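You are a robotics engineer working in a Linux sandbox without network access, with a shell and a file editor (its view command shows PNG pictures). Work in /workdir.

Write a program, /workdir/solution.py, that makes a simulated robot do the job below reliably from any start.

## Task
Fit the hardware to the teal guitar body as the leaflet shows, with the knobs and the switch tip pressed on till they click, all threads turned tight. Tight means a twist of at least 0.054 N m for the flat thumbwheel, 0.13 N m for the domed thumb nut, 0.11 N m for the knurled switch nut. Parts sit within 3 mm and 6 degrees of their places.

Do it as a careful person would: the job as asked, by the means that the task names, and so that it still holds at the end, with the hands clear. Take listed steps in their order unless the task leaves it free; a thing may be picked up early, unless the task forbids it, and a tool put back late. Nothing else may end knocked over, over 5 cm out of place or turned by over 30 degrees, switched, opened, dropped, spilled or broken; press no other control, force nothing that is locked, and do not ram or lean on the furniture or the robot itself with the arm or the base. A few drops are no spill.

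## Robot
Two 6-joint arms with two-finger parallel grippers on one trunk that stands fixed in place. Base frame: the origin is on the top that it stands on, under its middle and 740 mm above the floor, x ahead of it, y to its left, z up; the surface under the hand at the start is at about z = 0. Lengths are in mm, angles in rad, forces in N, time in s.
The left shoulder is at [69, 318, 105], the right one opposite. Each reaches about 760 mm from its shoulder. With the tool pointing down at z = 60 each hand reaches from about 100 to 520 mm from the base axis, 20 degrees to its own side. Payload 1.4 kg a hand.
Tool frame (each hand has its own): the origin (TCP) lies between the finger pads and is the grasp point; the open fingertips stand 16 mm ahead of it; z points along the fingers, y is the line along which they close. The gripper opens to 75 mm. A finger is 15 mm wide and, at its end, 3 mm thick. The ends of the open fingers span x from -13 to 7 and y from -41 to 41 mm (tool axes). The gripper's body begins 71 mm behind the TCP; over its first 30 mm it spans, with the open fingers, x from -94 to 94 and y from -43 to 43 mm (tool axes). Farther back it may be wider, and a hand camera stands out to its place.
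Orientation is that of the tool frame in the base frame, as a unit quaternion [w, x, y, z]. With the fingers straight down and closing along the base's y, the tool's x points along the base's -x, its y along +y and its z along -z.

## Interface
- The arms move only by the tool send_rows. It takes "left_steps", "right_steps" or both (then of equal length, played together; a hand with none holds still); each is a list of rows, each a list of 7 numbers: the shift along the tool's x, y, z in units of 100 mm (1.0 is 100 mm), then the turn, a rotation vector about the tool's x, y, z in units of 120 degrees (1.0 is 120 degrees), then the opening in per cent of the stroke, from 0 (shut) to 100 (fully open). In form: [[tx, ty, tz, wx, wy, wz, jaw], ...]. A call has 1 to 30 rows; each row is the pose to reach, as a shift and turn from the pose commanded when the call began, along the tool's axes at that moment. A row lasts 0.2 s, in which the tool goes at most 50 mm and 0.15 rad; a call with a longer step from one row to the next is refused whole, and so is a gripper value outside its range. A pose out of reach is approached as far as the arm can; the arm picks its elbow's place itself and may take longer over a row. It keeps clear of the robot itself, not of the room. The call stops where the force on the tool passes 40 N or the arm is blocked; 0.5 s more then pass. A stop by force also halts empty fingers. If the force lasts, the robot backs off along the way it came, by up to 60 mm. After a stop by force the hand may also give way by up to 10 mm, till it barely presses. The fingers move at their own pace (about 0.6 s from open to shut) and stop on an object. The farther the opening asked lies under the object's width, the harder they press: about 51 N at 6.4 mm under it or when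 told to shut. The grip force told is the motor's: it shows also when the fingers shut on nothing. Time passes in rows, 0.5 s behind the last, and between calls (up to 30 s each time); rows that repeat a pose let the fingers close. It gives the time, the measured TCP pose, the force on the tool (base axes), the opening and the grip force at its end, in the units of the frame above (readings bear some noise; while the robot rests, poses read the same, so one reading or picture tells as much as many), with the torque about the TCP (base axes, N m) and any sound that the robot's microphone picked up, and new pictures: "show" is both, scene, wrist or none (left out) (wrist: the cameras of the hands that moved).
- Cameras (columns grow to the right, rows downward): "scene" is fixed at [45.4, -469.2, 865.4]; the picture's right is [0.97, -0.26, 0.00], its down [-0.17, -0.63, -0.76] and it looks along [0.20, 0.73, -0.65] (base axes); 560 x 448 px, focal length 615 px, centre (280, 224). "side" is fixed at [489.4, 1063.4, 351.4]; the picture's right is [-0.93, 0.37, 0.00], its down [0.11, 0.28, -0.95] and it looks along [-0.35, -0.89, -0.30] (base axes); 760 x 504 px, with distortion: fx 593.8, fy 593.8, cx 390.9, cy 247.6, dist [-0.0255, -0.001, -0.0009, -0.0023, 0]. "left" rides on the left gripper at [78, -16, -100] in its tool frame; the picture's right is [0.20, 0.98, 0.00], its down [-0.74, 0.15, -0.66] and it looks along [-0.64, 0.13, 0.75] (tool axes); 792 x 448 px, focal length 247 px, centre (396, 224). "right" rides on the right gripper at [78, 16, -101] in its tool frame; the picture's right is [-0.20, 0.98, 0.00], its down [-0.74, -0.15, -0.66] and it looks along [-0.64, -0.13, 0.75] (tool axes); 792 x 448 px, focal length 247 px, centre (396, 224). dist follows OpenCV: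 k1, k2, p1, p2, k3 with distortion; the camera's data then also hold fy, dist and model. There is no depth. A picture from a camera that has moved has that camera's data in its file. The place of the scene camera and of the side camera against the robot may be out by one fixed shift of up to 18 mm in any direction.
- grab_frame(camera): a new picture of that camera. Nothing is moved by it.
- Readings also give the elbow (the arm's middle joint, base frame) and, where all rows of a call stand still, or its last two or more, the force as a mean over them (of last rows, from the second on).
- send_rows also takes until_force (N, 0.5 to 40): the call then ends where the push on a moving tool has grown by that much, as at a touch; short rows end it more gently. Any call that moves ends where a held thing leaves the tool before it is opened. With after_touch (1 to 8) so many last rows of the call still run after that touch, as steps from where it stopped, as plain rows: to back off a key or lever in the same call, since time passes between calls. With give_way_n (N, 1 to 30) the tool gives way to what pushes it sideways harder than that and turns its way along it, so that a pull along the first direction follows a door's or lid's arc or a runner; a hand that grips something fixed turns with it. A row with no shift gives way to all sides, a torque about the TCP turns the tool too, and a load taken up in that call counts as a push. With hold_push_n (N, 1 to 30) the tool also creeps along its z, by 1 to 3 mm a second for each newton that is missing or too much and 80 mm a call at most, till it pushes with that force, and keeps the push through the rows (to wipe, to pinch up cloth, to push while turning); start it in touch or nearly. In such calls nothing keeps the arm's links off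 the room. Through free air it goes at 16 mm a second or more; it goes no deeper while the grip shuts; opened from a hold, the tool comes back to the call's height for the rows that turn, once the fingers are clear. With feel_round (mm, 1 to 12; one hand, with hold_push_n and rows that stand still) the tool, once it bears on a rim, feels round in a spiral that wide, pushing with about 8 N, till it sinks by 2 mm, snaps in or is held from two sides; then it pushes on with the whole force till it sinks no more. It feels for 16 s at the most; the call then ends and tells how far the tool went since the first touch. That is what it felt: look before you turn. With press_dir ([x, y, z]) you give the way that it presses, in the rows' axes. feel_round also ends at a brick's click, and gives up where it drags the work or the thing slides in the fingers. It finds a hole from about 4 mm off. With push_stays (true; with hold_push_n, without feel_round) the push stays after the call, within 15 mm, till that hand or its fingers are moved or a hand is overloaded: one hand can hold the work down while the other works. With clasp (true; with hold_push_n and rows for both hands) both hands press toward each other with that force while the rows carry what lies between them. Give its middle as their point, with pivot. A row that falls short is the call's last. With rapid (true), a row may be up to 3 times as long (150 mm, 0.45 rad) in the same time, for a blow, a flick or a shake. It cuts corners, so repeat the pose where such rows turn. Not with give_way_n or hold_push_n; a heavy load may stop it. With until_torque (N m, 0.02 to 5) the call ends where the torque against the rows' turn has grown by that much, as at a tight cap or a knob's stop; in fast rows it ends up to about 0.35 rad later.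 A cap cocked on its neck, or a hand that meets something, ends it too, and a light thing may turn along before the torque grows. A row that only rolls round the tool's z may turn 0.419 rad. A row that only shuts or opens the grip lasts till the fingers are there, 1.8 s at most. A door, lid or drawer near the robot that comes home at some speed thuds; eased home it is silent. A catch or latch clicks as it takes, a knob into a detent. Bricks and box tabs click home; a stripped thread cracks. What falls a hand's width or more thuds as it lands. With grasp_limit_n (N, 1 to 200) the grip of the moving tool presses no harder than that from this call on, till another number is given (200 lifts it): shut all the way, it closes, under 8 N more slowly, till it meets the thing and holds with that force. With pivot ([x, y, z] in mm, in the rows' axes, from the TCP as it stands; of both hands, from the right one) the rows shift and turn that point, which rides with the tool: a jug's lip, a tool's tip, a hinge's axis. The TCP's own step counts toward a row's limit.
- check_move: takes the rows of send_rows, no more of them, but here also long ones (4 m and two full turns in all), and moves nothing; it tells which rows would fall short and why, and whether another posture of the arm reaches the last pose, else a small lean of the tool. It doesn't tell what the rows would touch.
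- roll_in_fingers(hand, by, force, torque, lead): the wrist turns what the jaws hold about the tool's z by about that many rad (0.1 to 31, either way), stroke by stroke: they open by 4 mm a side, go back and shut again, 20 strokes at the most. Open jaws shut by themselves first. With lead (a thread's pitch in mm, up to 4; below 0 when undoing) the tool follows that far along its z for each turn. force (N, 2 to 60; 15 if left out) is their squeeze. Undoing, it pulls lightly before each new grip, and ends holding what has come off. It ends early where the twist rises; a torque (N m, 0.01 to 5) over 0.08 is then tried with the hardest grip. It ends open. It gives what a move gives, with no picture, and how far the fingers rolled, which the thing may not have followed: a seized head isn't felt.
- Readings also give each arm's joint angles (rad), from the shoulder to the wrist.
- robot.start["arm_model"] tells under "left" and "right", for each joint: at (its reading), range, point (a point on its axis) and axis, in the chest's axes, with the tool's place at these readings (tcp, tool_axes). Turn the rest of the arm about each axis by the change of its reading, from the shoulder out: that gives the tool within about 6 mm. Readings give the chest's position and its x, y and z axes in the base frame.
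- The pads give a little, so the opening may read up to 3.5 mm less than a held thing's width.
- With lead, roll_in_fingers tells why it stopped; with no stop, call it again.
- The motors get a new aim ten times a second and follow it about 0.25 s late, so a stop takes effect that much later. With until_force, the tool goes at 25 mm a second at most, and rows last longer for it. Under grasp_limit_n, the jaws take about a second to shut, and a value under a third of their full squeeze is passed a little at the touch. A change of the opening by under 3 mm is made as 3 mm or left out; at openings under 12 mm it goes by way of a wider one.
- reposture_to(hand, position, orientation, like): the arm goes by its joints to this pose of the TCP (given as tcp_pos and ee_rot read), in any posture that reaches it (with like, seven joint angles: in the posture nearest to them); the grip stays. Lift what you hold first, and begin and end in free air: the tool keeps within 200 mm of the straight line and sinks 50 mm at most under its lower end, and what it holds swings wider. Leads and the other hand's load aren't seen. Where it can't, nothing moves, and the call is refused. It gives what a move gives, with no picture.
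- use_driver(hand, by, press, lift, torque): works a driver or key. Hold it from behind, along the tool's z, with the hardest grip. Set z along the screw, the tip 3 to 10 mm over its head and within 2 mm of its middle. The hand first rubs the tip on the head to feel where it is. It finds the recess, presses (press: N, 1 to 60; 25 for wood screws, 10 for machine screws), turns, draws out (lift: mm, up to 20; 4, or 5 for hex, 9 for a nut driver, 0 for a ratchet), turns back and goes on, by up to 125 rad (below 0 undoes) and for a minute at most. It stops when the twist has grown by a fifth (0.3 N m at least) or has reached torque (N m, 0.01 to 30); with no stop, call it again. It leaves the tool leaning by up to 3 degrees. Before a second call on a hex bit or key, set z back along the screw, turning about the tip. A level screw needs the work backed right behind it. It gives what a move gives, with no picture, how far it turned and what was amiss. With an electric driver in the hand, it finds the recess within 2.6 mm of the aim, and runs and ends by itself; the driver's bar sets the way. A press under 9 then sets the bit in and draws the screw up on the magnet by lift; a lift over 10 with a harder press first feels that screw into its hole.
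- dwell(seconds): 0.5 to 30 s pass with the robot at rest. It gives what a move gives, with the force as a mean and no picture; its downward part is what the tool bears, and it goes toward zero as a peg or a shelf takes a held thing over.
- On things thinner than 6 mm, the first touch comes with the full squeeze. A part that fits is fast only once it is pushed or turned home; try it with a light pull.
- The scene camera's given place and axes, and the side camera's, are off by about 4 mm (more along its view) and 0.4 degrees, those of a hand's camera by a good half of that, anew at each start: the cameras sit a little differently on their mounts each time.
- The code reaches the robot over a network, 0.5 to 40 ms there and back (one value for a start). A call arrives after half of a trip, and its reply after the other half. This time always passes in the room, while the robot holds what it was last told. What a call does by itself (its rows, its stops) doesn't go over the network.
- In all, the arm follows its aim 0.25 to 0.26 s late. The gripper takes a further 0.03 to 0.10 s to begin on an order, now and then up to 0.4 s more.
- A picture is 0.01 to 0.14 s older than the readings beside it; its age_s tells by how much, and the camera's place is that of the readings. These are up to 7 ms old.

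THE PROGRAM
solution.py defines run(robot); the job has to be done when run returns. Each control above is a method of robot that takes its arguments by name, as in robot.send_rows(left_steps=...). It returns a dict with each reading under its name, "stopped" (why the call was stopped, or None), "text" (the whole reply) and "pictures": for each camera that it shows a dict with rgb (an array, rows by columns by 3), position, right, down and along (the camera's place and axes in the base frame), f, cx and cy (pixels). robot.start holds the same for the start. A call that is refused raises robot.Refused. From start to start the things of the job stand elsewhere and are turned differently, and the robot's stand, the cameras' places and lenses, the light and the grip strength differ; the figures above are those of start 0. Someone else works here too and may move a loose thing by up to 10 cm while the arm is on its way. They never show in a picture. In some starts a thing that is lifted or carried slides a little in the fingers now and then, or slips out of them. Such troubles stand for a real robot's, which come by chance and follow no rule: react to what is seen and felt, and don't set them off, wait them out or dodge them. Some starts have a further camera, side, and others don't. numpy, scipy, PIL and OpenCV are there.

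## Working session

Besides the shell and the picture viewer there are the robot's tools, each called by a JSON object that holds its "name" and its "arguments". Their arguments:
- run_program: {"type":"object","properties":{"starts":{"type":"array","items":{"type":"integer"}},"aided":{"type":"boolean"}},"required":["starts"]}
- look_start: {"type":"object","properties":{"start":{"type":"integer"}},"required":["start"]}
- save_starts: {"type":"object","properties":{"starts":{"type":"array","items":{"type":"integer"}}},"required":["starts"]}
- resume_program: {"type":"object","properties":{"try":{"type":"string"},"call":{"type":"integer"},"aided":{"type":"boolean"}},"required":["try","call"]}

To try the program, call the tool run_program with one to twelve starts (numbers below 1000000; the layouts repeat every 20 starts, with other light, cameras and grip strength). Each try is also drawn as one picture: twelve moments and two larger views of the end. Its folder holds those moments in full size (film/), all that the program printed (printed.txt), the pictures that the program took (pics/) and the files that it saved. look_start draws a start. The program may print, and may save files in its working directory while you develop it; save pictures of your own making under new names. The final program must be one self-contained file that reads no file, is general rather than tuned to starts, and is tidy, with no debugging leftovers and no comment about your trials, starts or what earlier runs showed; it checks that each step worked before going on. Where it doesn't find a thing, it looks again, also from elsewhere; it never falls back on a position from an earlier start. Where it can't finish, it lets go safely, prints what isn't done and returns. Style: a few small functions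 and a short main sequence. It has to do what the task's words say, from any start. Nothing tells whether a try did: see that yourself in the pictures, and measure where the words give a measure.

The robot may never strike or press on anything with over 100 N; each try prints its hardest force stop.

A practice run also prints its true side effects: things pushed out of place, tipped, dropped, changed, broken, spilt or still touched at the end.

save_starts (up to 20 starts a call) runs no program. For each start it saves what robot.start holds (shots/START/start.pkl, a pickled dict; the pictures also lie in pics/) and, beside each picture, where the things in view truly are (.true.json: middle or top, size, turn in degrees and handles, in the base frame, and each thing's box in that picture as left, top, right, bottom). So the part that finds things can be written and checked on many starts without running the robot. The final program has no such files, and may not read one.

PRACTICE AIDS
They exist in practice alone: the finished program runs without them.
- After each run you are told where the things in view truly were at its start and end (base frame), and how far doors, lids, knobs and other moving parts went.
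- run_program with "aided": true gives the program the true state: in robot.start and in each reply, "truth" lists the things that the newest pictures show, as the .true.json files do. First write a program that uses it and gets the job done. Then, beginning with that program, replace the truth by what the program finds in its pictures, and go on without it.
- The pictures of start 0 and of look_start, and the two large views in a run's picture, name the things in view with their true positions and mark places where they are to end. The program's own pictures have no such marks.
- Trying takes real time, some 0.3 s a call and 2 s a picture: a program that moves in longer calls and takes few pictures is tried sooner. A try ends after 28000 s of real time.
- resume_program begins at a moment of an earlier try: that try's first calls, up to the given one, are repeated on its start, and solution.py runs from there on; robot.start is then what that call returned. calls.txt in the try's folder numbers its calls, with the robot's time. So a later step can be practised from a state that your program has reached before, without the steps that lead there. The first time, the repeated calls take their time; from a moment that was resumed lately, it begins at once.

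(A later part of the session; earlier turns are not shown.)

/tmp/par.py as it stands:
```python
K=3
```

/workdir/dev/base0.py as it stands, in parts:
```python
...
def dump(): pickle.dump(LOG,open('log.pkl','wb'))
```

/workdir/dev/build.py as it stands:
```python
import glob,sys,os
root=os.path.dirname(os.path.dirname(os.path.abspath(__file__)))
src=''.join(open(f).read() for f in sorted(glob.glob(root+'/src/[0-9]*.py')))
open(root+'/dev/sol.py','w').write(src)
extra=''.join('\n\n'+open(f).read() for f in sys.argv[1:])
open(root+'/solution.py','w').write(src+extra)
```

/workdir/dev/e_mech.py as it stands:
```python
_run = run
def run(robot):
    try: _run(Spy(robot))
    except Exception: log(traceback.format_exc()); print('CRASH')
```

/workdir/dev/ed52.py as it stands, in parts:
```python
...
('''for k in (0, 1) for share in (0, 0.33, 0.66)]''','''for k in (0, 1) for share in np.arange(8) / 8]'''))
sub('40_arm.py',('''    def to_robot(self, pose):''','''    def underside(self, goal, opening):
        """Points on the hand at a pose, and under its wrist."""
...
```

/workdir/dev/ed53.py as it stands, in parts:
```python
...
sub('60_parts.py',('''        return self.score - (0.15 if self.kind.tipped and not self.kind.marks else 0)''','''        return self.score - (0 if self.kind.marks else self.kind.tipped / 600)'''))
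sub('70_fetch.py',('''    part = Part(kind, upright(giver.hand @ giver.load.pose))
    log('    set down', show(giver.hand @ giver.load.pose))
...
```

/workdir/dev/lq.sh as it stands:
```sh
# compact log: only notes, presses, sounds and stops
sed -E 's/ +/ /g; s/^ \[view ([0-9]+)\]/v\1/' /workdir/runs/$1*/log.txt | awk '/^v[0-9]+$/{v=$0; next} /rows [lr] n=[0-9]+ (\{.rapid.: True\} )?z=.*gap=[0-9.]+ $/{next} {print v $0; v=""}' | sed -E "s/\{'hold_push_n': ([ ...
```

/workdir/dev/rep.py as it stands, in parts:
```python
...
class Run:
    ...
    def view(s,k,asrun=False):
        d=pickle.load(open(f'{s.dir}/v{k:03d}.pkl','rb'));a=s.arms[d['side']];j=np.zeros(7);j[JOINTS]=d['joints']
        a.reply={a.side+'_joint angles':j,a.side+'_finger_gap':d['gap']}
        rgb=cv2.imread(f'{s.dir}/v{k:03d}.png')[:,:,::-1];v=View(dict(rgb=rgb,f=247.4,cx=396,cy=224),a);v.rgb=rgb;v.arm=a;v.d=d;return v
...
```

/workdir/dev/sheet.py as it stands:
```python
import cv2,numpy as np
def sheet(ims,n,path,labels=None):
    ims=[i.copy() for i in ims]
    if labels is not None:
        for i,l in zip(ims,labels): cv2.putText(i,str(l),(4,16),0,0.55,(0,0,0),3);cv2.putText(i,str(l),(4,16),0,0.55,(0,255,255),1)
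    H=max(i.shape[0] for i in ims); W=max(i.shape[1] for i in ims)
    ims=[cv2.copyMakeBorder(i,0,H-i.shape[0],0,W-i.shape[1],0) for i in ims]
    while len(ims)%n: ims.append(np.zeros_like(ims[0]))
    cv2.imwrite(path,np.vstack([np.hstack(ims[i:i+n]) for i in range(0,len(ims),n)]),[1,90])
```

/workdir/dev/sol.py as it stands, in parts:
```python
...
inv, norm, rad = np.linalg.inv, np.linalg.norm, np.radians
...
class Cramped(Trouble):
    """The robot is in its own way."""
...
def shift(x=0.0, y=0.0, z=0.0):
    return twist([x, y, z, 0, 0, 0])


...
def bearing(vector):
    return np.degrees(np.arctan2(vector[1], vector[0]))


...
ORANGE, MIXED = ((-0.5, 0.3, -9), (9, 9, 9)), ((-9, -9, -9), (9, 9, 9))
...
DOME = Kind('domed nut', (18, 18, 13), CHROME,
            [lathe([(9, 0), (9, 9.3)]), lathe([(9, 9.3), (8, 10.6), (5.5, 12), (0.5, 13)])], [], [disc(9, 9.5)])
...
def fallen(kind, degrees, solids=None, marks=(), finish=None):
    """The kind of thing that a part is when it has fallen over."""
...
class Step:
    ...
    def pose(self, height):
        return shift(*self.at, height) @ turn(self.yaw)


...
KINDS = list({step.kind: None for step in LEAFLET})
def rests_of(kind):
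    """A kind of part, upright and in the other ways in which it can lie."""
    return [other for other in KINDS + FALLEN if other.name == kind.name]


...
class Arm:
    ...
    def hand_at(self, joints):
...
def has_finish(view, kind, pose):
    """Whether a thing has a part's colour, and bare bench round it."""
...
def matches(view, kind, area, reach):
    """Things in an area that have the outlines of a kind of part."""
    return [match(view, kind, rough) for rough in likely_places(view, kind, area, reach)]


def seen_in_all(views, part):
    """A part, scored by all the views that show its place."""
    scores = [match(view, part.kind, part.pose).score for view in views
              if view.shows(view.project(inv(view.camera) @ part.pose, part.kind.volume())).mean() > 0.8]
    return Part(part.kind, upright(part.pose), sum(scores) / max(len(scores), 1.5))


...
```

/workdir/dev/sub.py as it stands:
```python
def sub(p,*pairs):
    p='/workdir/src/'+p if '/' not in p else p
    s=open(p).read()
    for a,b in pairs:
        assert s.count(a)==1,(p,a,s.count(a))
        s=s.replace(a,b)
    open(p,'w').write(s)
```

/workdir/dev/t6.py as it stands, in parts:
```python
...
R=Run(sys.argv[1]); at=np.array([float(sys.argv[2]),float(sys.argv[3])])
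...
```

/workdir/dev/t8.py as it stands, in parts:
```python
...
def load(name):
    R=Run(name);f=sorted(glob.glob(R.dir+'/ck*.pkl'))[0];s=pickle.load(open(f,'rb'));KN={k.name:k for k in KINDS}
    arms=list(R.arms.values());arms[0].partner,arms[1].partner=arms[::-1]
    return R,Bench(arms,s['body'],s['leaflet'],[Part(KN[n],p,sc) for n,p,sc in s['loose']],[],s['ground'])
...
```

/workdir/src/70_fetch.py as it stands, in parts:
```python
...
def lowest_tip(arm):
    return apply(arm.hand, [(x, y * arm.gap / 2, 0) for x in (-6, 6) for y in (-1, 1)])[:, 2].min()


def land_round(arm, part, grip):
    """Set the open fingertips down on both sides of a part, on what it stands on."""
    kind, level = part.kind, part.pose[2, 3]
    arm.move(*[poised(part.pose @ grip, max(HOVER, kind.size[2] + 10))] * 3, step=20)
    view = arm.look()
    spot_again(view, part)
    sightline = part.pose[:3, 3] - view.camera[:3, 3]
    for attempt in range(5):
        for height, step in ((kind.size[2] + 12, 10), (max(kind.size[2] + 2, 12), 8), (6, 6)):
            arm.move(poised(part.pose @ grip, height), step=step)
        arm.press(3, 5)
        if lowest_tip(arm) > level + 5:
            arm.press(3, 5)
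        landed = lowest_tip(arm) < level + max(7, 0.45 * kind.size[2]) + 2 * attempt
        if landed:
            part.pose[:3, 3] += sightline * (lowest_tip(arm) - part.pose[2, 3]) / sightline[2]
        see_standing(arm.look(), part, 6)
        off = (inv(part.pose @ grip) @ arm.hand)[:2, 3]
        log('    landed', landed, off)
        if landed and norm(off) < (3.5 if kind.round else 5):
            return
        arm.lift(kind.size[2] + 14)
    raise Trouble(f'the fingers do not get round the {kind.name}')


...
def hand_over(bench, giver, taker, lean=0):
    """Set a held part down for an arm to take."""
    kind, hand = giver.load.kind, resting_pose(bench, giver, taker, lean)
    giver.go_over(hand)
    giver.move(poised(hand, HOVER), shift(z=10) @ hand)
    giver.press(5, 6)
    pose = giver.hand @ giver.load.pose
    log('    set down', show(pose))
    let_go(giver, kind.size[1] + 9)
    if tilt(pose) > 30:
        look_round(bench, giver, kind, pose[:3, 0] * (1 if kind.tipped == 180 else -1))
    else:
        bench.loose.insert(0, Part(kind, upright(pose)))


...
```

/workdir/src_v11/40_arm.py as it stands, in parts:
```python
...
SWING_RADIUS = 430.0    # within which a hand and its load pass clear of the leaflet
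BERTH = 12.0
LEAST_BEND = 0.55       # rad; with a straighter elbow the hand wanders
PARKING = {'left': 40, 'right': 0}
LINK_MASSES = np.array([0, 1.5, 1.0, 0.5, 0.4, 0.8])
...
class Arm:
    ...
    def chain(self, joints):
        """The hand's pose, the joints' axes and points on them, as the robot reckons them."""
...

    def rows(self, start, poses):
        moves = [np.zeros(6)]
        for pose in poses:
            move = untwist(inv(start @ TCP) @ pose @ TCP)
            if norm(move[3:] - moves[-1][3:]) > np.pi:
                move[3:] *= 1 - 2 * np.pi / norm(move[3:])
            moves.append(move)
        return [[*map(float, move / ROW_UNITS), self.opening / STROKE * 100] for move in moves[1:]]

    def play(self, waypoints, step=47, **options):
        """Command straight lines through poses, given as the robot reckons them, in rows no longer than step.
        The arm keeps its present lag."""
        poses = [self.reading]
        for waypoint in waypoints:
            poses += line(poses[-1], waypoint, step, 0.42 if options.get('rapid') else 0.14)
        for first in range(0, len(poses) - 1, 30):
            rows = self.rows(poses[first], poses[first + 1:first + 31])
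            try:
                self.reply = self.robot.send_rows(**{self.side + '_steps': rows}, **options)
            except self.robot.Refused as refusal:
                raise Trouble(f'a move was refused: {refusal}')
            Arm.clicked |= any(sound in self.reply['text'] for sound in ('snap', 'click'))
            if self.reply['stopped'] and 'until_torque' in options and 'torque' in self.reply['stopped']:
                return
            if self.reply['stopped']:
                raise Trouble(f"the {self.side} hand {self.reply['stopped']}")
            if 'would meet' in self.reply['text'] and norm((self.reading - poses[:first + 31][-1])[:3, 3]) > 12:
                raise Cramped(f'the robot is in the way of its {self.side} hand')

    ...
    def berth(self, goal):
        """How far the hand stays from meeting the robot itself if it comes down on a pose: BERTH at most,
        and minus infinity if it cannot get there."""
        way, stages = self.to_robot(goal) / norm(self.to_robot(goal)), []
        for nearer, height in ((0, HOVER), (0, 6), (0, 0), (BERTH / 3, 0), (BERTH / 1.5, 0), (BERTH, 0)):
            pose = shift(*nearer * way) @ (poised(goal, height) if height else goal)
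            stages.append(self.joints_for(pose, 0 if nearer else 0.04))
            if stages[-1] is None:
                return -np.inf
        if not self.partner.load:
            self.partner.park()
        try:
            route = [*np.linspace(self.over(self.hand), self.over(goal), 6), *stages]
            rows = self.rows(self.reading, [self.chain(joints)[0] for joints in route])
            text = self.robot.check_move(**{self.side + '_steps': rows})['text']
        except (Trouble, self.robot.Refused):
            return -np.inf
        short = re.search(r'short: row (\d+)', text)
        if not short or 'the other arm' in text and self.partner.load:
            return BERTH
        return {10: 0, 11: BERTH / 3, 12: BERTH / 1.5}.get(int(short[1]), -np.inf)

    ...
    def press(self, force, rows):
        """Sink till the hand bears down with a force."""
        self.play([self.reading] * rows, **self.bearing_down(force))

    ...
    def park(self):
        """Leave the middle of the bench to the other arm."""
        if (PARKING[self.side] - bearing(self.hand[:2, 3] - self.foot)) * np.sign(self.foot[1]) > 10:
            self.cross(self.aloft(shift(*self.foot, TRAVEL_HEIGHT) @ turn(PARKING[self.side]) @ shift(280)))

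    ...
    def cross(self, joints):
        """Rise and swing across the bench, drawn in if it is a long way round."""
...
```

```bash
cd /workdir/runs; cat 05[0345]*/log.txt | grep "set down" | python3 -c "
import sys,re,numpy as np
X=np.array([[float(t) for t in re.findall(r'-?\d+\.?\d*',l)] for l in sys.stdin]);X=X[np.hypot(X[:,3],X[:,4])<20]
print(len(X),np.percentile(X[:,2],[0,1,10,50,90,99,100]));print(X[X[:,2]>6])"; grep -A8 "#2287" 054_start413/log.txt | cut -c1-160; grep -B4 -A1 "set down \[ *16" 053_start3[13]3/log.txt 050_start213/log.txt | cut -c1-170 | head -40; cat ../dev/e_right.py; cat ../dev/res.sh
```

```text
393 [-2.1    -1.42    0.922   2.99    4.968  10.2108 19.65  ]
[[ 1.2974e+02 -8.0640e+01  1.9450e+01 -8.8000e-01  4.1000e-01  8.9870e+01]
 [ 1.4961e+02  1.7800e+00  6.6100e+00  8.0000e-02 -3.0000e-01 -5.9870e+01]
 [ 1.7232e+02  3.7320e+01  6.7200e+00 -1.0100e+00  4.0000e-02  1.1998e+02]
 [ 1.7132e+02 -1.1300e+00  8.2800e+00  4.9000e-01 -5.3000e-01 -1.7989e+02]
 [ 1.7092e+02  3.9450e+01  1.0150e+01 -6.3000e-01 -1.2000e-01  9.0110e+01]
 [ 1.1405e+02 -7.4070e+01  6.9700e+00  1.6300e+00 -8.7000e-01  3.0190e+01]
 [ 1.2896e+02 -6.1450e+01  8.5500e+00 -3.1000e-01 -4.8000e-01 -1.4995e+02]
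 [ 1.5118e+02 -3.4000e-01  7.4800e+00  3.0000e-01  2.0000e-02  1.7989e+02]
 [ 1.6900e+02  4.2380e+01  6.2700e+00 -3.1000e-01 -5.8000e-01  1.1995e+02]
 [ 1.4732e+02 -9.9000e-01  8.4700e+00  3.1000e-01 -5.6000e-01 -1.2041e+02]
 [ 1.5014e+02 -1.4800e+00  6.3200e+00 -5.0000e-02  4.0000e-02  5.9930e+01]
 [ 1.4912e+02 -2.9000e-01  8.4900e+00 -2.5000e-01  4.4000e-01  1.7977e+02]
 [ 1.7028e+02  4.0590e+01  7.7800e+00 -2.4000e-01 -6.8000e-01  1.2000e+02]
 [ 1.6747e+02 -3.7800e+00  1.9650e+01  5.0000e-02  5.7000e-01  1.7947e+02]
 [ 1.2935e+02  3.9270e+01  8.6400e+00 -2.7000e-01  5.7000e-01  1.2026e+02]
 [ 1.3089e+02 -3.9740e+01  6.0800e+00  8.0000e-02 -5.4000e-01 -1.5021e+02]
 [ 1.7028e+02  3.9860e+01  8.2700e+00 -5.2000e-01 -3.0000e-02  1.2000e+02]
 [ 1.6958e+02 -1.4800e+00  7.3200e+00  7.9000e-01 -6.0000e-01 -1.5057e+02]
 [ 1.5008e+02  3.8290e+01  1.1990e+01 -3.4000e-01 -9.2000e-01 -8.9880e+01]
 [ 1.4956e+02 -8.8000e-01  6.1700e+00  7.0000e-02 -2.1000e-01 -1.5010e+02]
 [ 1.4874e+02  1.8100e+00  7.2100e+00 -1.0000e-01  4.1000e-01 -3.0170e+01]
 [ 1.4925e+02  3.8660e+01  8.3500e+00 -1.6000e-01  4.5000e-01  9.0220e+01]
 [ 1.6931e+02 -2.5600e+00  1.0910e+01  5.9000e-01 -1.0500e+00 -1.7997e+02]]
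  #2287 t=1000.6 rows l n=4  z=127.7 Fz=-3.2 gap=8.8 
  #2288 t=1004.2 rows l n=15  z=126.3 Fz=0.2 gap=8.8 
  #2289 t=1005.5 rows l n=4  z=36.3 Fz=0.5 gap=8.8 
  #2290 t=1007.2 rows l n=6 {'hold_push_n': 5} z=29.2 Fz=2.8 gap=8.8 
    set down [ 169.58   -1.48    7.32    0.79   -0.6  -150.57]
  #2291 t=1008.1 rows l n=1  z=26.0 Fz=1.6 gap=19.8 
  #2292 t=1008.9 rows l n=1  z=47.7 Fz=-0.7 gap=19.8 
  #2293 t=1009.6 rows r n=1  z=125.1 Fz=0.6 gap=24.3 
  #2294 t=1010.7 rows l n=2  z=123.2 Fz=0.0 gap=19.8 
053_start313/log.txt-  #642 t=851.6 rows l n=7  z=106.1 Fz=-1.0 gap=17.2 
053_start313/log.txt-  #643 t=856.8 rows l n=23  z=122.7 Fz=-0.5 gap=17.2 
053_start313/log.txt-  #644 t=858.1 rows l n=4  z=33.6 Fz=0.4 gap=17.2 
053_start313/log.txt-  #645 t=859.9 rows l n=6 {'hold_push_n': 5} z=27.2 Fz=4.1 gap=17.2 
053_start313/log.txt:    set down [169.    42.38   6.27  -0.31  -0.58 119.95]
053_start313/log.txt-  #646 t=860.6 rows l n=1  z=25.3 Fz=0.9 gap=27.3 
--
053_start333/log.txt-  #2700 t=1222.2 rows l n=4  z=127.5 Fz=-0.7 gap=9.0 
053_start333/log.txt-  #2701 t=1226.8 rows l n=20  z=121.9 Fz=-0.1 gap=8.8 
053_start333/log.txt-  #2702 t=1228.2 rows l n=4  z=35.9 Fz=7.0 gap=8.8 
053_start333/log.txt-  #2703 t=1229.9 rows l n=6 {'hold_push_n': 5} z=35.9 Fz=6.9 gap=8.8 
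053_start333/log.txt:    set down [167.47  -3.78  19.65   0.05   0.57 179.47]
053_start333/log.txt-  #2704 t=1230.8 rows l n=1  z=36.1 Fz=4.2 gap=19.7 
# experiment: topple parts on purpose and right them, without fitting
import dataclasses
_look_round = look_round
def look_round(bench, arm, kind, *heading):
    spot, first = arm.hand[:2, 3], _n[0] + 1
    known = [(p.kind.name, p.pose) for p in bench.loose]
    _look_round(bench, arm, kind, *heading)
    got = bench.loose[0] if len(bench.loose) > len(known) else None
    truth = [t for t in _truth[0] or [] if norm(np.array(t['centre'][:2]) - spot) < 60 and kind.name.split()[-1][:4] in t['name']]
    pickle.dump(dict(spot=spot, views=(first, _n[0]), kind=kind.name, known=known, truth=truth, table=arm.table, body=bench.body), open(f'lr{first:03d}.pkl', 'wb'))
    log('ROUND', kind.name, 't', arm.reply['time_s'], 'views', first, 'seen', got and (got.kind.tipped, got.pose[:2, 3], round(bearing(got.pose[:3, 0])), round(float(got.score), 2)), 'truth', [(t['centre'], t['tilt']) for t in truth])
def run(robot):
    robot = Spy(robot)
    arms = [Arm(robot, 'left'), Arm(robot, 'right')]
    arms[0].partner, arms[1].partner = arms[::-1]
    try:
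        bench = persist(lambda: set_up(arms), 2)
        checkpoint(bench, LEAFLET[0])
        which = int(sum(robot.start['left_tcp_pos'])) % len(TOPPLE); arm = arms[0]
        for roll, lean, aside in ESCAPES[which]:
            at = lambda r: shift(*arm.foot, 42) @ turn(10) @ shift(r) @ turn(roll) @ turn(aside, (1, 0, 0)) @ leant(lean)
            try:
                arm.get_ready(30); arm.go_over(at(280)); arm.move(at(280)); arm.move(at(150), step=10)
            except Trouble as t: log('ESCAPE from', show(arm.hand), t)
            try: arm.rise(); log('ESCAPE ok', show(arm.hand))
            except Trouble as t: log('ESCAPE FAILED', t)
        for k in TOPPLE[which]:
            step = LEAFLET[k]; kind = step.kind
            checkpoint(bench, step)
            def knock():
                free_hands(bench)
                part = find(bench, kind)
                if not part.kind.tipped:
                    part.kind = dataclasses.replace(kind, grip=0 if kind.small else kind.size[2] / 2 - 1, tipped=180 if k in LONGWAY else 0.001)
                    try:
                        arms[0].get_ready(opening_for(kind))
                        giver, hand = arms[0], good_grip(bench, arms[0], part, 0)
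                        if hand is None: giver, hand = any_grip(bench, part)
                        take(bench, giver, part, hand, part.kind.grip)
                    finally:
                        part.kind = kind
                    hand_over(bench, giver, arms[0])
                    if not find(bench, kind).kind.tipped: raise Trouble('still upright')
            def right():
                free_hands(bench)
                fetch(bench, arms[0], kind, 0)
            log('KNOCK', kind.name)
            with contextlib.suppress(Lost): persist(knock, 3)
            try:
                persist(right, 2)
                log('RESULT', kind.name, 'ok')
            except Lost as reason:
                log('RESULT', kind.name, 'LOST', reason)
            with contextlib.suppress(Lost): persist(lambda: free_hands(bench), 3)
        withdraw(arms, bench)
    except Exception: log(traceback.format_exc()); print('CRASH')
# usage: res.sh RUN CALL UPTO [file]
cd /workdir/dev; echo "RUN, CALL, UPTO = '$1', $2, $3" > /tmp/par.py; python3 build.py dbg.py /tmp/par.py ${4:-e_res.py}
```

```bash
cd /workdir/dev; cat evlr.py; ls ../runs/*/lr*.pkl | wc -l; cat e_res.py; cat > /tmp/ed.py <<'E'
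from sub import sub
sub('40_arm.py',
("BERTH = 12.0\n","BERTH = 12.0\nMAST_ROOM = 75.0        # between the mast on the origin and the middle of a forearm or wrist\n"),
('''    def rows(self, start, poses):''','''    def from_mast(self, joints):
        """The room to spare between the mast and the arm, from its elbow on."""
        pivots = self.chain(joints + self.errors[:6])[2]
        return norm(np.linspace(pivots[2:-1, :2], pivots[3:, :2], 12), axis=2).min() - MAST_ROOM

    def rows(self, start, poses):'''),
('''            if 'would meet' in self.reply['text'] and''','''            if 'leant on' in self.reply['text']:
                raise Cramped(f'the {self.side} arm has touched something')
            if 'would meet' in self.reply['text'] and'''),
('''        if not self.partner.load:
            self.partner.park()
        try:
''','''        room = min(BERTH, *map(self.from_mast, stages[:3]))
        if room < 0:
            return -np.inf
        if not self.partner.load:
            self.partner.park()
        try:
'''),
('''            return BERTH
        return {10: 0, 11: BERTH / 3, 12: BERTH / 1.5}.get(int(short[1]), -np.inf)''',
'''            return room
        return min(room, {10: 0, 11: BERTH / 3, 12: BERTH / 1.5}.get(int(short[1]), -np.inf))'''),
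('''        self.partner.park()
        self.cross(joints)''','''        if self.from_mast(joints) < 0:
            raise Cramped(f'the mast is in the way of the {self.side} arm')
        self.partner.park()
        self.cross(joints)'''))
sub('70_fetch.py',
('''    giver.press(5, 6)
''','''    for force in (5, 8, 11):
        giver.press(force, 6)
        if giver.hand[2, 3] < hand[2, 3] + 3:
            break
'''),
('''        if lowest_tip(arm) > level + 5:
            arm.press(3, 5)''','''        if lowest_tip(arm) > level + 5:
            arm.press(5, 5)'''))
E
PYTHONPATH=. python3 /tmp/ed.py
```

```text
# replay the saved look_round sets: best score of each rest, against the true tilt
from rep import *
KN={k.name:k for k in KINDS}
for d in sorted(x for r in sys.argv[1].split() for x in glob.glob('../runs/'+r+'_*')):
    R=Run(d.split('/')[-1]);last=None
    for f in sorted(glob.glob(d+'/lr*.pkl')):
        s=pickle.load(open(f,'rb'));kind=KN[s['kind']]
        if sys.argv[2:] and not any(a in kind.name for a in sys.argv[2:]): continue
        b=Bench(list(R.arms.values()),s['body'],s['body']@LEAFLET_FOOT,[Part(KN[n],p) for n,p in s['known']])
        views=[R.view(k) for k in range(s['views'][0],s['views'][1]+1)]
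        found=list(strays(b,views,kind,shift(*s['spot'],s['table'])));best=max(found,key=lambda p:p.merit,default=None)
        tr=min(s['truth'],key=lambda t:norm(t['centre'][:2]-(best.place if best else s['spot'])),default=None)
        print(d[8:],s['views'][0],kind.name,'true',tr and tr['tilt'],'->',best and best.kind.tipped,{r.tipped:round(float(max([p.score for p in found if p.kind is r],default=0)),2) for r in rests_of(kind)},flush=True)
325
def run(robot):
    robot = Spy(robot)
    bench, k = restore(robot, RUN, CALL)
    try:
        if any(arm.load for arm in bench.arms):
            try: fit_part(bench, LEAFLET[k])
            except Trouble as trouble: log('TROUBLE', trouble); persist(lambda: do_step(bench, LEAFLET[k]), 8)
            k += 1
        for step in LEAFLET[k:UPTO]:
            checkpoint(bench, step)
            persist(lambda: do_step(bench, step), 8)
    except Exception: log(traceback.format_exc())
```

```bash
cd /workdir/dev; python3 build.py dbg.py e_mech.py; ls ../runs/*/lr*.pkl | cut -d/ -f3 | cut -c1-3 | uniq -c; time python3 evlr.py "044 045 046 047 049 051 052" domed 2>&1 | cut -c1-150
```

```text
     29 041
     37 042
    128 043
     51 045
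     46 046
     34 047
Traceback (most recent call last):
  File "/workdir/dev/evlr.py", line 5, in <module>
    R=Run(d.split('/')[-1]);last=None
  File "/workdir/dev/rep.py", line 9, in __init__
    s.dir=glob.glob(f'../runs/{name}*')[0];r=Rob();r.start=pickle.load(open(s.dir+'/start.pkl','rb'));s.arms={h:Arm(r,h) for h in('left','right')}
                                                                       ~~~~^^^^^^^^^^^^^^^^^^^^^^^^^
FileNotFoundError: [Errno 2] No such file or directory: '../runs/044_start0/start.pkl'
real	0m0.523s
user	0m0.588s
sys	0m0.091s
```

```bash
cd /workdir/dev; time python3 evlr.py "042 043 045 046 047" domed 2>&1 | cut -c1-150
```

```text
042_start104 68 domed nut true 180 -> 180 {0: 0.81, 90: 0.58, 180: 0.86}
042_start133 56 domed nut true 180 -> 180 {0: 0.81, 90: 0.53, 180: 0.85}
043_start104 264 domed nut true 180 -> 180 {0: 0.71, 90: 0.53, 180: 0.75}
043_start104 271 domed nut true 90 -> 180 {0: 0.42, 90: 0.43, 180: 0.52}
043_start104 294 domed nut true 90 -> 180 {0: 0.36, 90: 0.5, 180: 0.45}
043_start104 301 domed nut true 0 -> 0 {0: 0.79, 90: 0.43, 180: 0.63}
043_start104 319 domed nut true 180 -> 180 {0: 0.81, 90: 0.67, 180: 0.9}
043_start104 329 domed nut true 180 -> 180 {0: 0.83, 90: 0.62, 180: 0.9}
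043_start112 379 domed nut true None -> 180 {0: 0.67, 90: 0.5, 180: 0.71}
043_start112 387 domed nut true None -> 180 {0: 0.77, 90: 0.58, 180: 0.89}
043_start112 394 domed nut true None -> 180 {0: 0.76, 90: 0.0, 180: 0.88}
043_start112 401 domed nut true None -> 180 {0: 0.77, 90: 0.56, 180: 0.9}
043_start112 408 domed nut true None -> 180 {0: 0.77, 90: 0.56, 180: 0.89}
043_start112 416 domed nut true None -> 180 {0: 0.76, 90: 0.6, 180: 0.9}
043_start112 423 domed nut true None -> 180 {0: 0.79, 90: 0.58, 180: 0.9}
043_start112 430 domed nut true None -> 180 {0: 0.8, 90: 0.57, 180: 0.89}
043_start112 437 domed nut true None -> 180 {0: 0.8, 90: 0.55, 180: 0.89}
043_start112 444 domed nut true None -> 180 {0: 0.79, 90: 0.64, 180: 0.9}
043_start112 451 domed nut true None -> 180 {0: 0.78, 90: 0.6, 180: 0.9}
043_start112 458 domed nut true None -> 180 {0: 0.78, 90: 0.62, 180: 0.88}
043_start116 286 domed nut true 127 -> 0 {0: 0.48, 90: 0.0, 180: 0.48}
043_start116 309 domed nut true 127 -> 0 {0: 0.53, 90: 0.0, 180: 0.5}
043_start116 318 domed nut true 127 -> 0 {0: 0.49, 90: 0.2, 180: 0.28}
043_start116 324 domed nut true None -> 0 {0: 0.58, 90: 0.0, 180: 0.0}
043_start133 314 domed nut true 180 -> 0 {0: 0.77, 90: 0.53, 180: 0.74}
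043_start133 322 domed nut true 180 -> 180 {0: 0.86, 90: 0.66, 180: 0.89}
043_start133 330 domed nut true 180 -> 180 {0: 0.83, 90: 0.68, 180: 0.91}
043_start133 338 domed nut true 180 -> 180 {0: 0.86, 90: 0.64, 180: 0.93}
043_start133 346 domed nut true 180 -> 180 {0: 0.86, 90: 0.7, 180: 0.93}
043_start133 354 domed nut true 90 -> 90 {0: 0.0, 90: 0.48, 180: 0.0}
043_start133 378 domed nut true 90 -> 0 {0: 0.47, 90: 0.49, 180: 0.0}
043_start133 384 domed nut true None -> None {0: 0.0, 90: 0.0, 180: 0.0}
043_start133 390 domed nut true None -> None {0: 0.0, 90: 0.0, 180: 0.0}
real	1m55.269s
user	1m51.323s
sys	0m0.480s
```

```bash
cd /workdir/dev; cat > evd.py <<'E'
from rep import *
import sol
from multiprocessing import Pool
KN={k.name:k for k in KINDS}
def strips(ys,w=0.8): return [np.array([(9,y+s*w,z) for s,z in ((-1,1),(1,1),(1,8.5),(-1,8.5))],float) for y in ys]
C={'0':DOME,'180':rests_of(DOME)[2],'90':fallen(DOME,90,finish=MIXED),'90a':fallen(DOME,90,marks=strips((-4,0,4),.6),finish=MIXED),'90b':fallen(DOME,90,marks=strips((-2.5,2.5),.7),finish=MIXED),'127':fallen(DOME,127,finish=MIXED)}
sets=[]
for f in sorted(glob.glob('../runs/04[2-7]*/lr*.pkl')):
    s=pickle.load(open(f,'rb'))
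    if s['kind']=='domed nut' and s['truth']:
        t=min(s['truth'],key=lambda t:norm(t['centre'][:2]-s['spot']));sets.append((f.split('/')[2],range(s['views'][0],s['views'][1]+1),s['spot'],s['table'],t['tilt']))
sets=[s for i,s in enumerate(sets) if s[4]!=180 or i%3==0]
sets+=[('055_start426',range(235,240),(285,137),3,127),('055_start426',range(321,326),(277,138),3,'?'),('055_start426',range(355,360),(334,229),3,0),('055_start426',range(227,232),(294,133),3,180),('055_start426',range(283,288),None,3,'none')]
def one(s):
    name,ks,spot,table,tilt_=s;R=Run(name);V=[R.view(k) for k in ks];out={}
    if spot is None: spot=V[0].arm.hand_at(V[0].joints)[:2,3]
    for n,K in C.items():
        f=[seen_in_all(V,p) for v in V for p in matches(v,K,shift(*spot,table),(45,45)) if p.score>0.6 and has_finish(v,K,inv(v.camera)@p.pose)]
        b=max(f,key=lambda p:p.score,default=None);out[n]='%.2f/%4d'%(b.score,bearing(b.pose[:3,0])) if b else '   -     '
    return f'{name} {ks[0]:3d} true {tilt_!s:4} '+'  '.join(f'{n}: {o}' for n,o in out.items())
with Pool(2) as p:print('\n'.join(p.map(one,sets)))
E
time python3 evd.py
```

```text
042_start104  68 true 180  0: 0.81/   0  180: 0.86/   0  90: 0.58/ -40  90a:    -       90b:    -       127: 0.71/-127
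043_start104 271 true 90   0:    -       180:    -       90: 0.43/-119  90a:    -       90b:    -       127:    -     
043_start104 294 true 90   0:    -       180:    -       90: 0.50/-119  90a: 0.51/  67  90b:    -       127:    -     
043_start104 301 true 0    0: 0.79/   0  180: 0.63/   0  90: 0.43/-164  90a:    -       90b:    -       127: 0.74/-164
043_start104 319 true 180  0:    -       180:    -       90:    -       90a:    -       90b:    -       127:    -     
043_start116 286 true 127  0: 0.48/   0  180: 0.48/   0  90:    -       90a:    -       90b:    -       127: 0.51/ -64
043_start116 309 true 127  0: 0.53/   0  180: 0.50/   0  90:    -       90a:    -       90b:    -       127: 0.59/-123
043_start116 318 true 127  0: 0.49/   0  180: 0.28/   0  90: 0.20/  71  90a: 0.31/-136  90b:    -       127: 0.48/ 132
043_start133 322 true 180  0: 0.86/   0  180: 0.89/   0  90: 0.66/  15  90a:    -       90b:    -       127: 0.75/ -92
043_start133 346 true 180  0: 0.86/   0  180: 0.93/   0  90: 0.70/ 176  90a:    -       90b:    -       127: 0.76/ -52
043_start133 354 true 90   0:    -       180:    -       90: 0.48/   3  90a:    -       90b: 0.49/   3  127: 0.47/-175
043_start133 378 true 90   0: 0.47/   0  180:    -       90: 0.49/  20  90a: 0.53/  24  90b: 0.50/  24  127: 0.47/-160
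055_start426 235 true 127  0: 0.46/   0  180: 0.39/   0  90: 0.49/  52  90a:    -       90b:    -       127: 0.60/  64
055_start426 321 true ?    0:    -       180:    -       90: 0.33/ 155  90a: 0.45/ 154  90b: 0.39/ 155  127:    -     
055_start426 355 true 0    0: 0.81/   0  180:    -       90: 0.55/ 136  90a:    -       90b:    -       127: 0.72/-144
055_start426 227 true 180  0: 0.63/   0  180: 0.79/   0  90: 0.49/ 103  90a:    -       90b: 0.37/ 107  127: 0.58/ -87
055_start426 283 true none 0: 0.37/   0  180: 0.69/   0  90: 0.51/  68  90a:    -       90b:    -       127: 0.70/-179
real	0m15.756s
user	0m27.937s
sys	0m0.907s
```

```bash
cd /workdir/dev; cat > evd2.py <<'E'
from rep import *
from multiprocessing import Pool
KN={k.name:k for k in KINDS}
sets=[]
for f in sorted(glob.glob('../runs/04[2-7]*/lr*.pkl')):
    s=pickle.load(open(f,'rb'))
    if s['truth']:
        t=min(s['truth'],key=lambda t:norm(t['centre'][:2]-s['spot']));sets.append((f.split('/')[2],range(s['views'][0],s['views'][1]+1),s['spot'],s['table'],t['tilt'],s['kind']))
def one(s):
    name,ks,spot,table,tilt_,kind=s;R=Run(name);V=[R.view(k) for k in ks];out={}
    for K in rests_of(KN[kind]):
        f=[seen_in_all(V,p) for v in V for p in matches(v,K,shift(*spot,table),(70,70)) if p.score>0.6 and norm(p.place-spot)<60 and has_finish(v,K,inv(v.camera)@p.pose)]
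        out[K.tipped]=max([p.score for p in f],default=0)
    return kind,tilt_,out
with Pool(2) as p:res=p.map(one,sets)
pickle.dump(res,open('/tmp/evd2.pkl','wb'))
for kind in KN:
    for lo,hi in((0,15),(15,150),(150,181)):
        r=[o for k,t,o in res if k==kind and lo<=t<hi]
        if r: print(kind,(lo,hi),len(r),' | '.join(f'{t}: '+' '.join('%.2f'%x for x in np.percentile([o[t] for o in r],[0,15,50,85,100])) for t in r[0]))
E
time python3 evd2.py
```

```text
jack plate (0, 15) 12 0: 0.81 0.82 0.87 0.91 0.93 | 67: 0.00 0.00 0.00 0.00 0.49
jack plate (15, 150) 1 0: 0.00 0.00 0.00 0.00 0.00 | 67: 0.00 0.00 0.00 0.00 0.00
gold pickup (0, 15) 14 0: 0.00 0.00 0.90 0.92 0.93 | 90: 0.00 0.00 0.00 0.54 0.64 | 180: 0.00 0.34 0.97 0.97 0.98
gold pickup (15, 150) 8 0: 0.00 0.00 0.00 0.00 0.00 | 90: 0.00 0.88 0.91 0.94 0.94 | 180: 0.00 0.02 0.45 0.50 0.54
gold pickup (150, 181) 10 0: 0.00 0.00 0.00 0.00 0.00 | 90: 0.00 0.00 0.43 0.53 0.59 | 180: 0.96 0.96 0.96 0.96 0.97
black pickup (0, 15) 8 0: 0.80 0.82 0.83 0.84 0.88 | 90: 0.00 0.00 0.21 0.55 0.56 | 180: 0.00 0.00 0.00 0.00 0.00
washer (0, 15) 1 0: 0.96 0.96 0.96 0.96 0.96
thumbwheel (0, 15) 3 0: 0.94 0.94 0.95 0.95 0.95 | 90: 0.00 0.00 0.00 0.24 0.35
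ring (0, 15) 1 0: 0.95 0.95 0.95 0.95 0.95
tailpiece (0, 15) 15 0: 0.52 0.86 0.87 0.93 0.95 | 90: 0.40 0.71 0.75 0.80 0.82
bridge (0, 15) 12 0: 0.77 0.85 0.94 0.96 0.96 | 90: 0.84 0.85 0.89 0.90 0.91
bridge (15, 150) 5 0: 0.00 0.00 0.00 0.53 0.54 | 90: 0.80 0.82 0.83 0.87 0.90
domed nut (0, 15) 1 0: 0.79 0.79 0.79 0.79 0.79 | 90: 0.43 0.43 0.43 0.43 0.43 | 180: 0.63 0.63 0.63 0.63 0.63
domed nut (15, 150) 7 0: 0.00 0.00 0.47 0.49 0.53 | 90: 0.00 0.00 0.43 0.49 0.50 | 180: 0.00 0.00 0.00 0.48 0.50
domed nut (150, 181) 10 0: 0.00 0.25 0.81 0.86 0.86 | 90: 0.00 0.18 0.56 0.67 0.70 | 180: 0.00 0.26 0.86 0.92 0.93
orange knob (0, 15) 11 0: 0.00 0.00 0.93 0.95 0.96 | 90: 0.00 0.00 0.65 0.68 0.74 | 180: 0.00 0.00 0.50 0.59 0.68
orange knob (15, 150) 29 0: 0.00 0.42 0.49 0.62 0.64 | 90: 0.83 0.88 0.89 0.93 0.96 | 180: 0.00 0.00 0.34 0.47 0.51
orange knob (150, 181) 3 0: 0.65 0.65 0.66 0.67 0.67 | 90: 0.71 0.71 0.71 0.72 0.72 | 180: 0.96 0.96 0.96 0.96 0.96
black knob (0, 15) 6 0: 0.00 0.69 0.93 0.94 0.94 | 90: 0.00 0.32 0.61 0.65 0.67 | 180: 0.00 0.00 0.00 0.14 0.57
black knob (15, 150) 24 0: 0.00 0.00 0.48 0.59 0.92 | 90: 0.82 0.87 0.89 0.92 0.93 | 180: 0.00 0.00 0.00 0.00 0.49
black knob (150, 181) 4 0: 0.00 0.00 0.24 0.73 0.94 | 90: 0.00 0.00 0.30 0.64 0.67 | 180: 0.92 0.93 0.94 0.94 0.94
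real	2m13.193s
user	4m2.048s
sys	0m6.944s
```

```bash
cd /workdir; ls; wc -l src/*.py; ls runs | tail -5; cat dev/ov2.sh; cat dev/sm.sh
```

```text
dev
pics
runs
shots
solution.py
solution_clean_v1.py
src
src_lowcarry
src_v10
src_v11
src_v3
src_v4
src_v5
src_v6
src_v7
src_v8
src_v9
start0
view
   98 src/10_geometry.py
  207 src/20_shapes.py
  187 src/30_vision.py
  288 src/40_arm.py
   99 src/50_body.py
  112 src/60_parts.py
  334 src/70_fetch.py
  224 src/80_fit.py
  126 src/90_main.py
 1675 total
055_start430
055_start431
055_start432
055_start433
055_start437
# overview of a batch: printed text, troubles, the final checks, clicks and tight stops
for d in ../runs/$1_start*; do n=$(basename $d); bash sm.sh $n > /tmp/sm.txt
echo "== $n: $(cat $d/printed.txt) snaps $(grep -o 'snap' /tmp/sm.txt | wc -l) tights $(grep -o 'tight@[0-9]*' /tmp/sm.txt | sed 's/tight@//' | tr '\n' ' ')"
tr '\n' ' ' < /tmp/sm.txt | grep -o '\[[0-9]* [a-z][^]]*\]' | tr '\n' ' '; echo; tail -6 /tmp/sm.txt | sed 's/^[0-9]*:[0-9]* [0-9]* //; s/sits //g' | tr '\n' '|'; echo; done
# summary of a run
bash /workdir/dev/lq.sh $1 > /tmp/$1.txt
python3 - /tmp/$1.txt <<'P'
import sys,re
L=open(sys.argv[1]).read().split('\n');out=[];last=None
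for i,l in enumerate(L):
    if l.startswith('CHECKPOINT') and 'held' not in l: out.append('\n%d:%s'%(i+1,l[11:].strip()))
    elif 'TROUBLE' in l: out.append('[%d %s]'%(i+1,l[l.index('TROUBLE')+8:][:60]))
    elif l.startswith(' AT'):
        x=re.findall(r'-?\d+\.?\d*',l);out.append('AT(%.1f %.1f %.1f)'%tuple(map(float,x[2:5])))
    elif l.startswith(' pull'):
        x=re.findall(r'-?\d+\.?\d*',l);out.append('pull(%s>%s)'%(x[2],x[5]))
    elif l.startswith(' arm '): out.append(l[5]+l.split()[-1])
    elif l.startswith(' turned') and float(l.split()[1])<30: out.append('tight@%.0f'%float(l.split()[2]))
    elif l.startswith(' sits'):
        x=[float(t) for t in re.findall(r'-?\d+\.?\d*',l+L[i+1])];n=len(x)//2;out.append('sits %.2f@%.1f'%max(zip(x[:n],x[n:])))
    elif 'heard' in l: out.append(re.search(r'heard: *(\w+)',l).group(1))
    elif 'landed False' in l: out.append('noland')
    elif 'BODY' in l: out.append('BODY')
    elif 'dropped' in l: out.append(l[:100])
    elif 'Error' in l or 'Lost' in l: out.append(l[:100])
    elif 'moved [' in l:
        x=[float(t) for t in re.findall(r'-?\d+\.?\d*',l[l.index('moved'):])];out.append('.' if x[0]**2+x[1]**2<100 else 'moved%.0f,%.0f'%(x[0],x[1]))
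print(*out)
P
```

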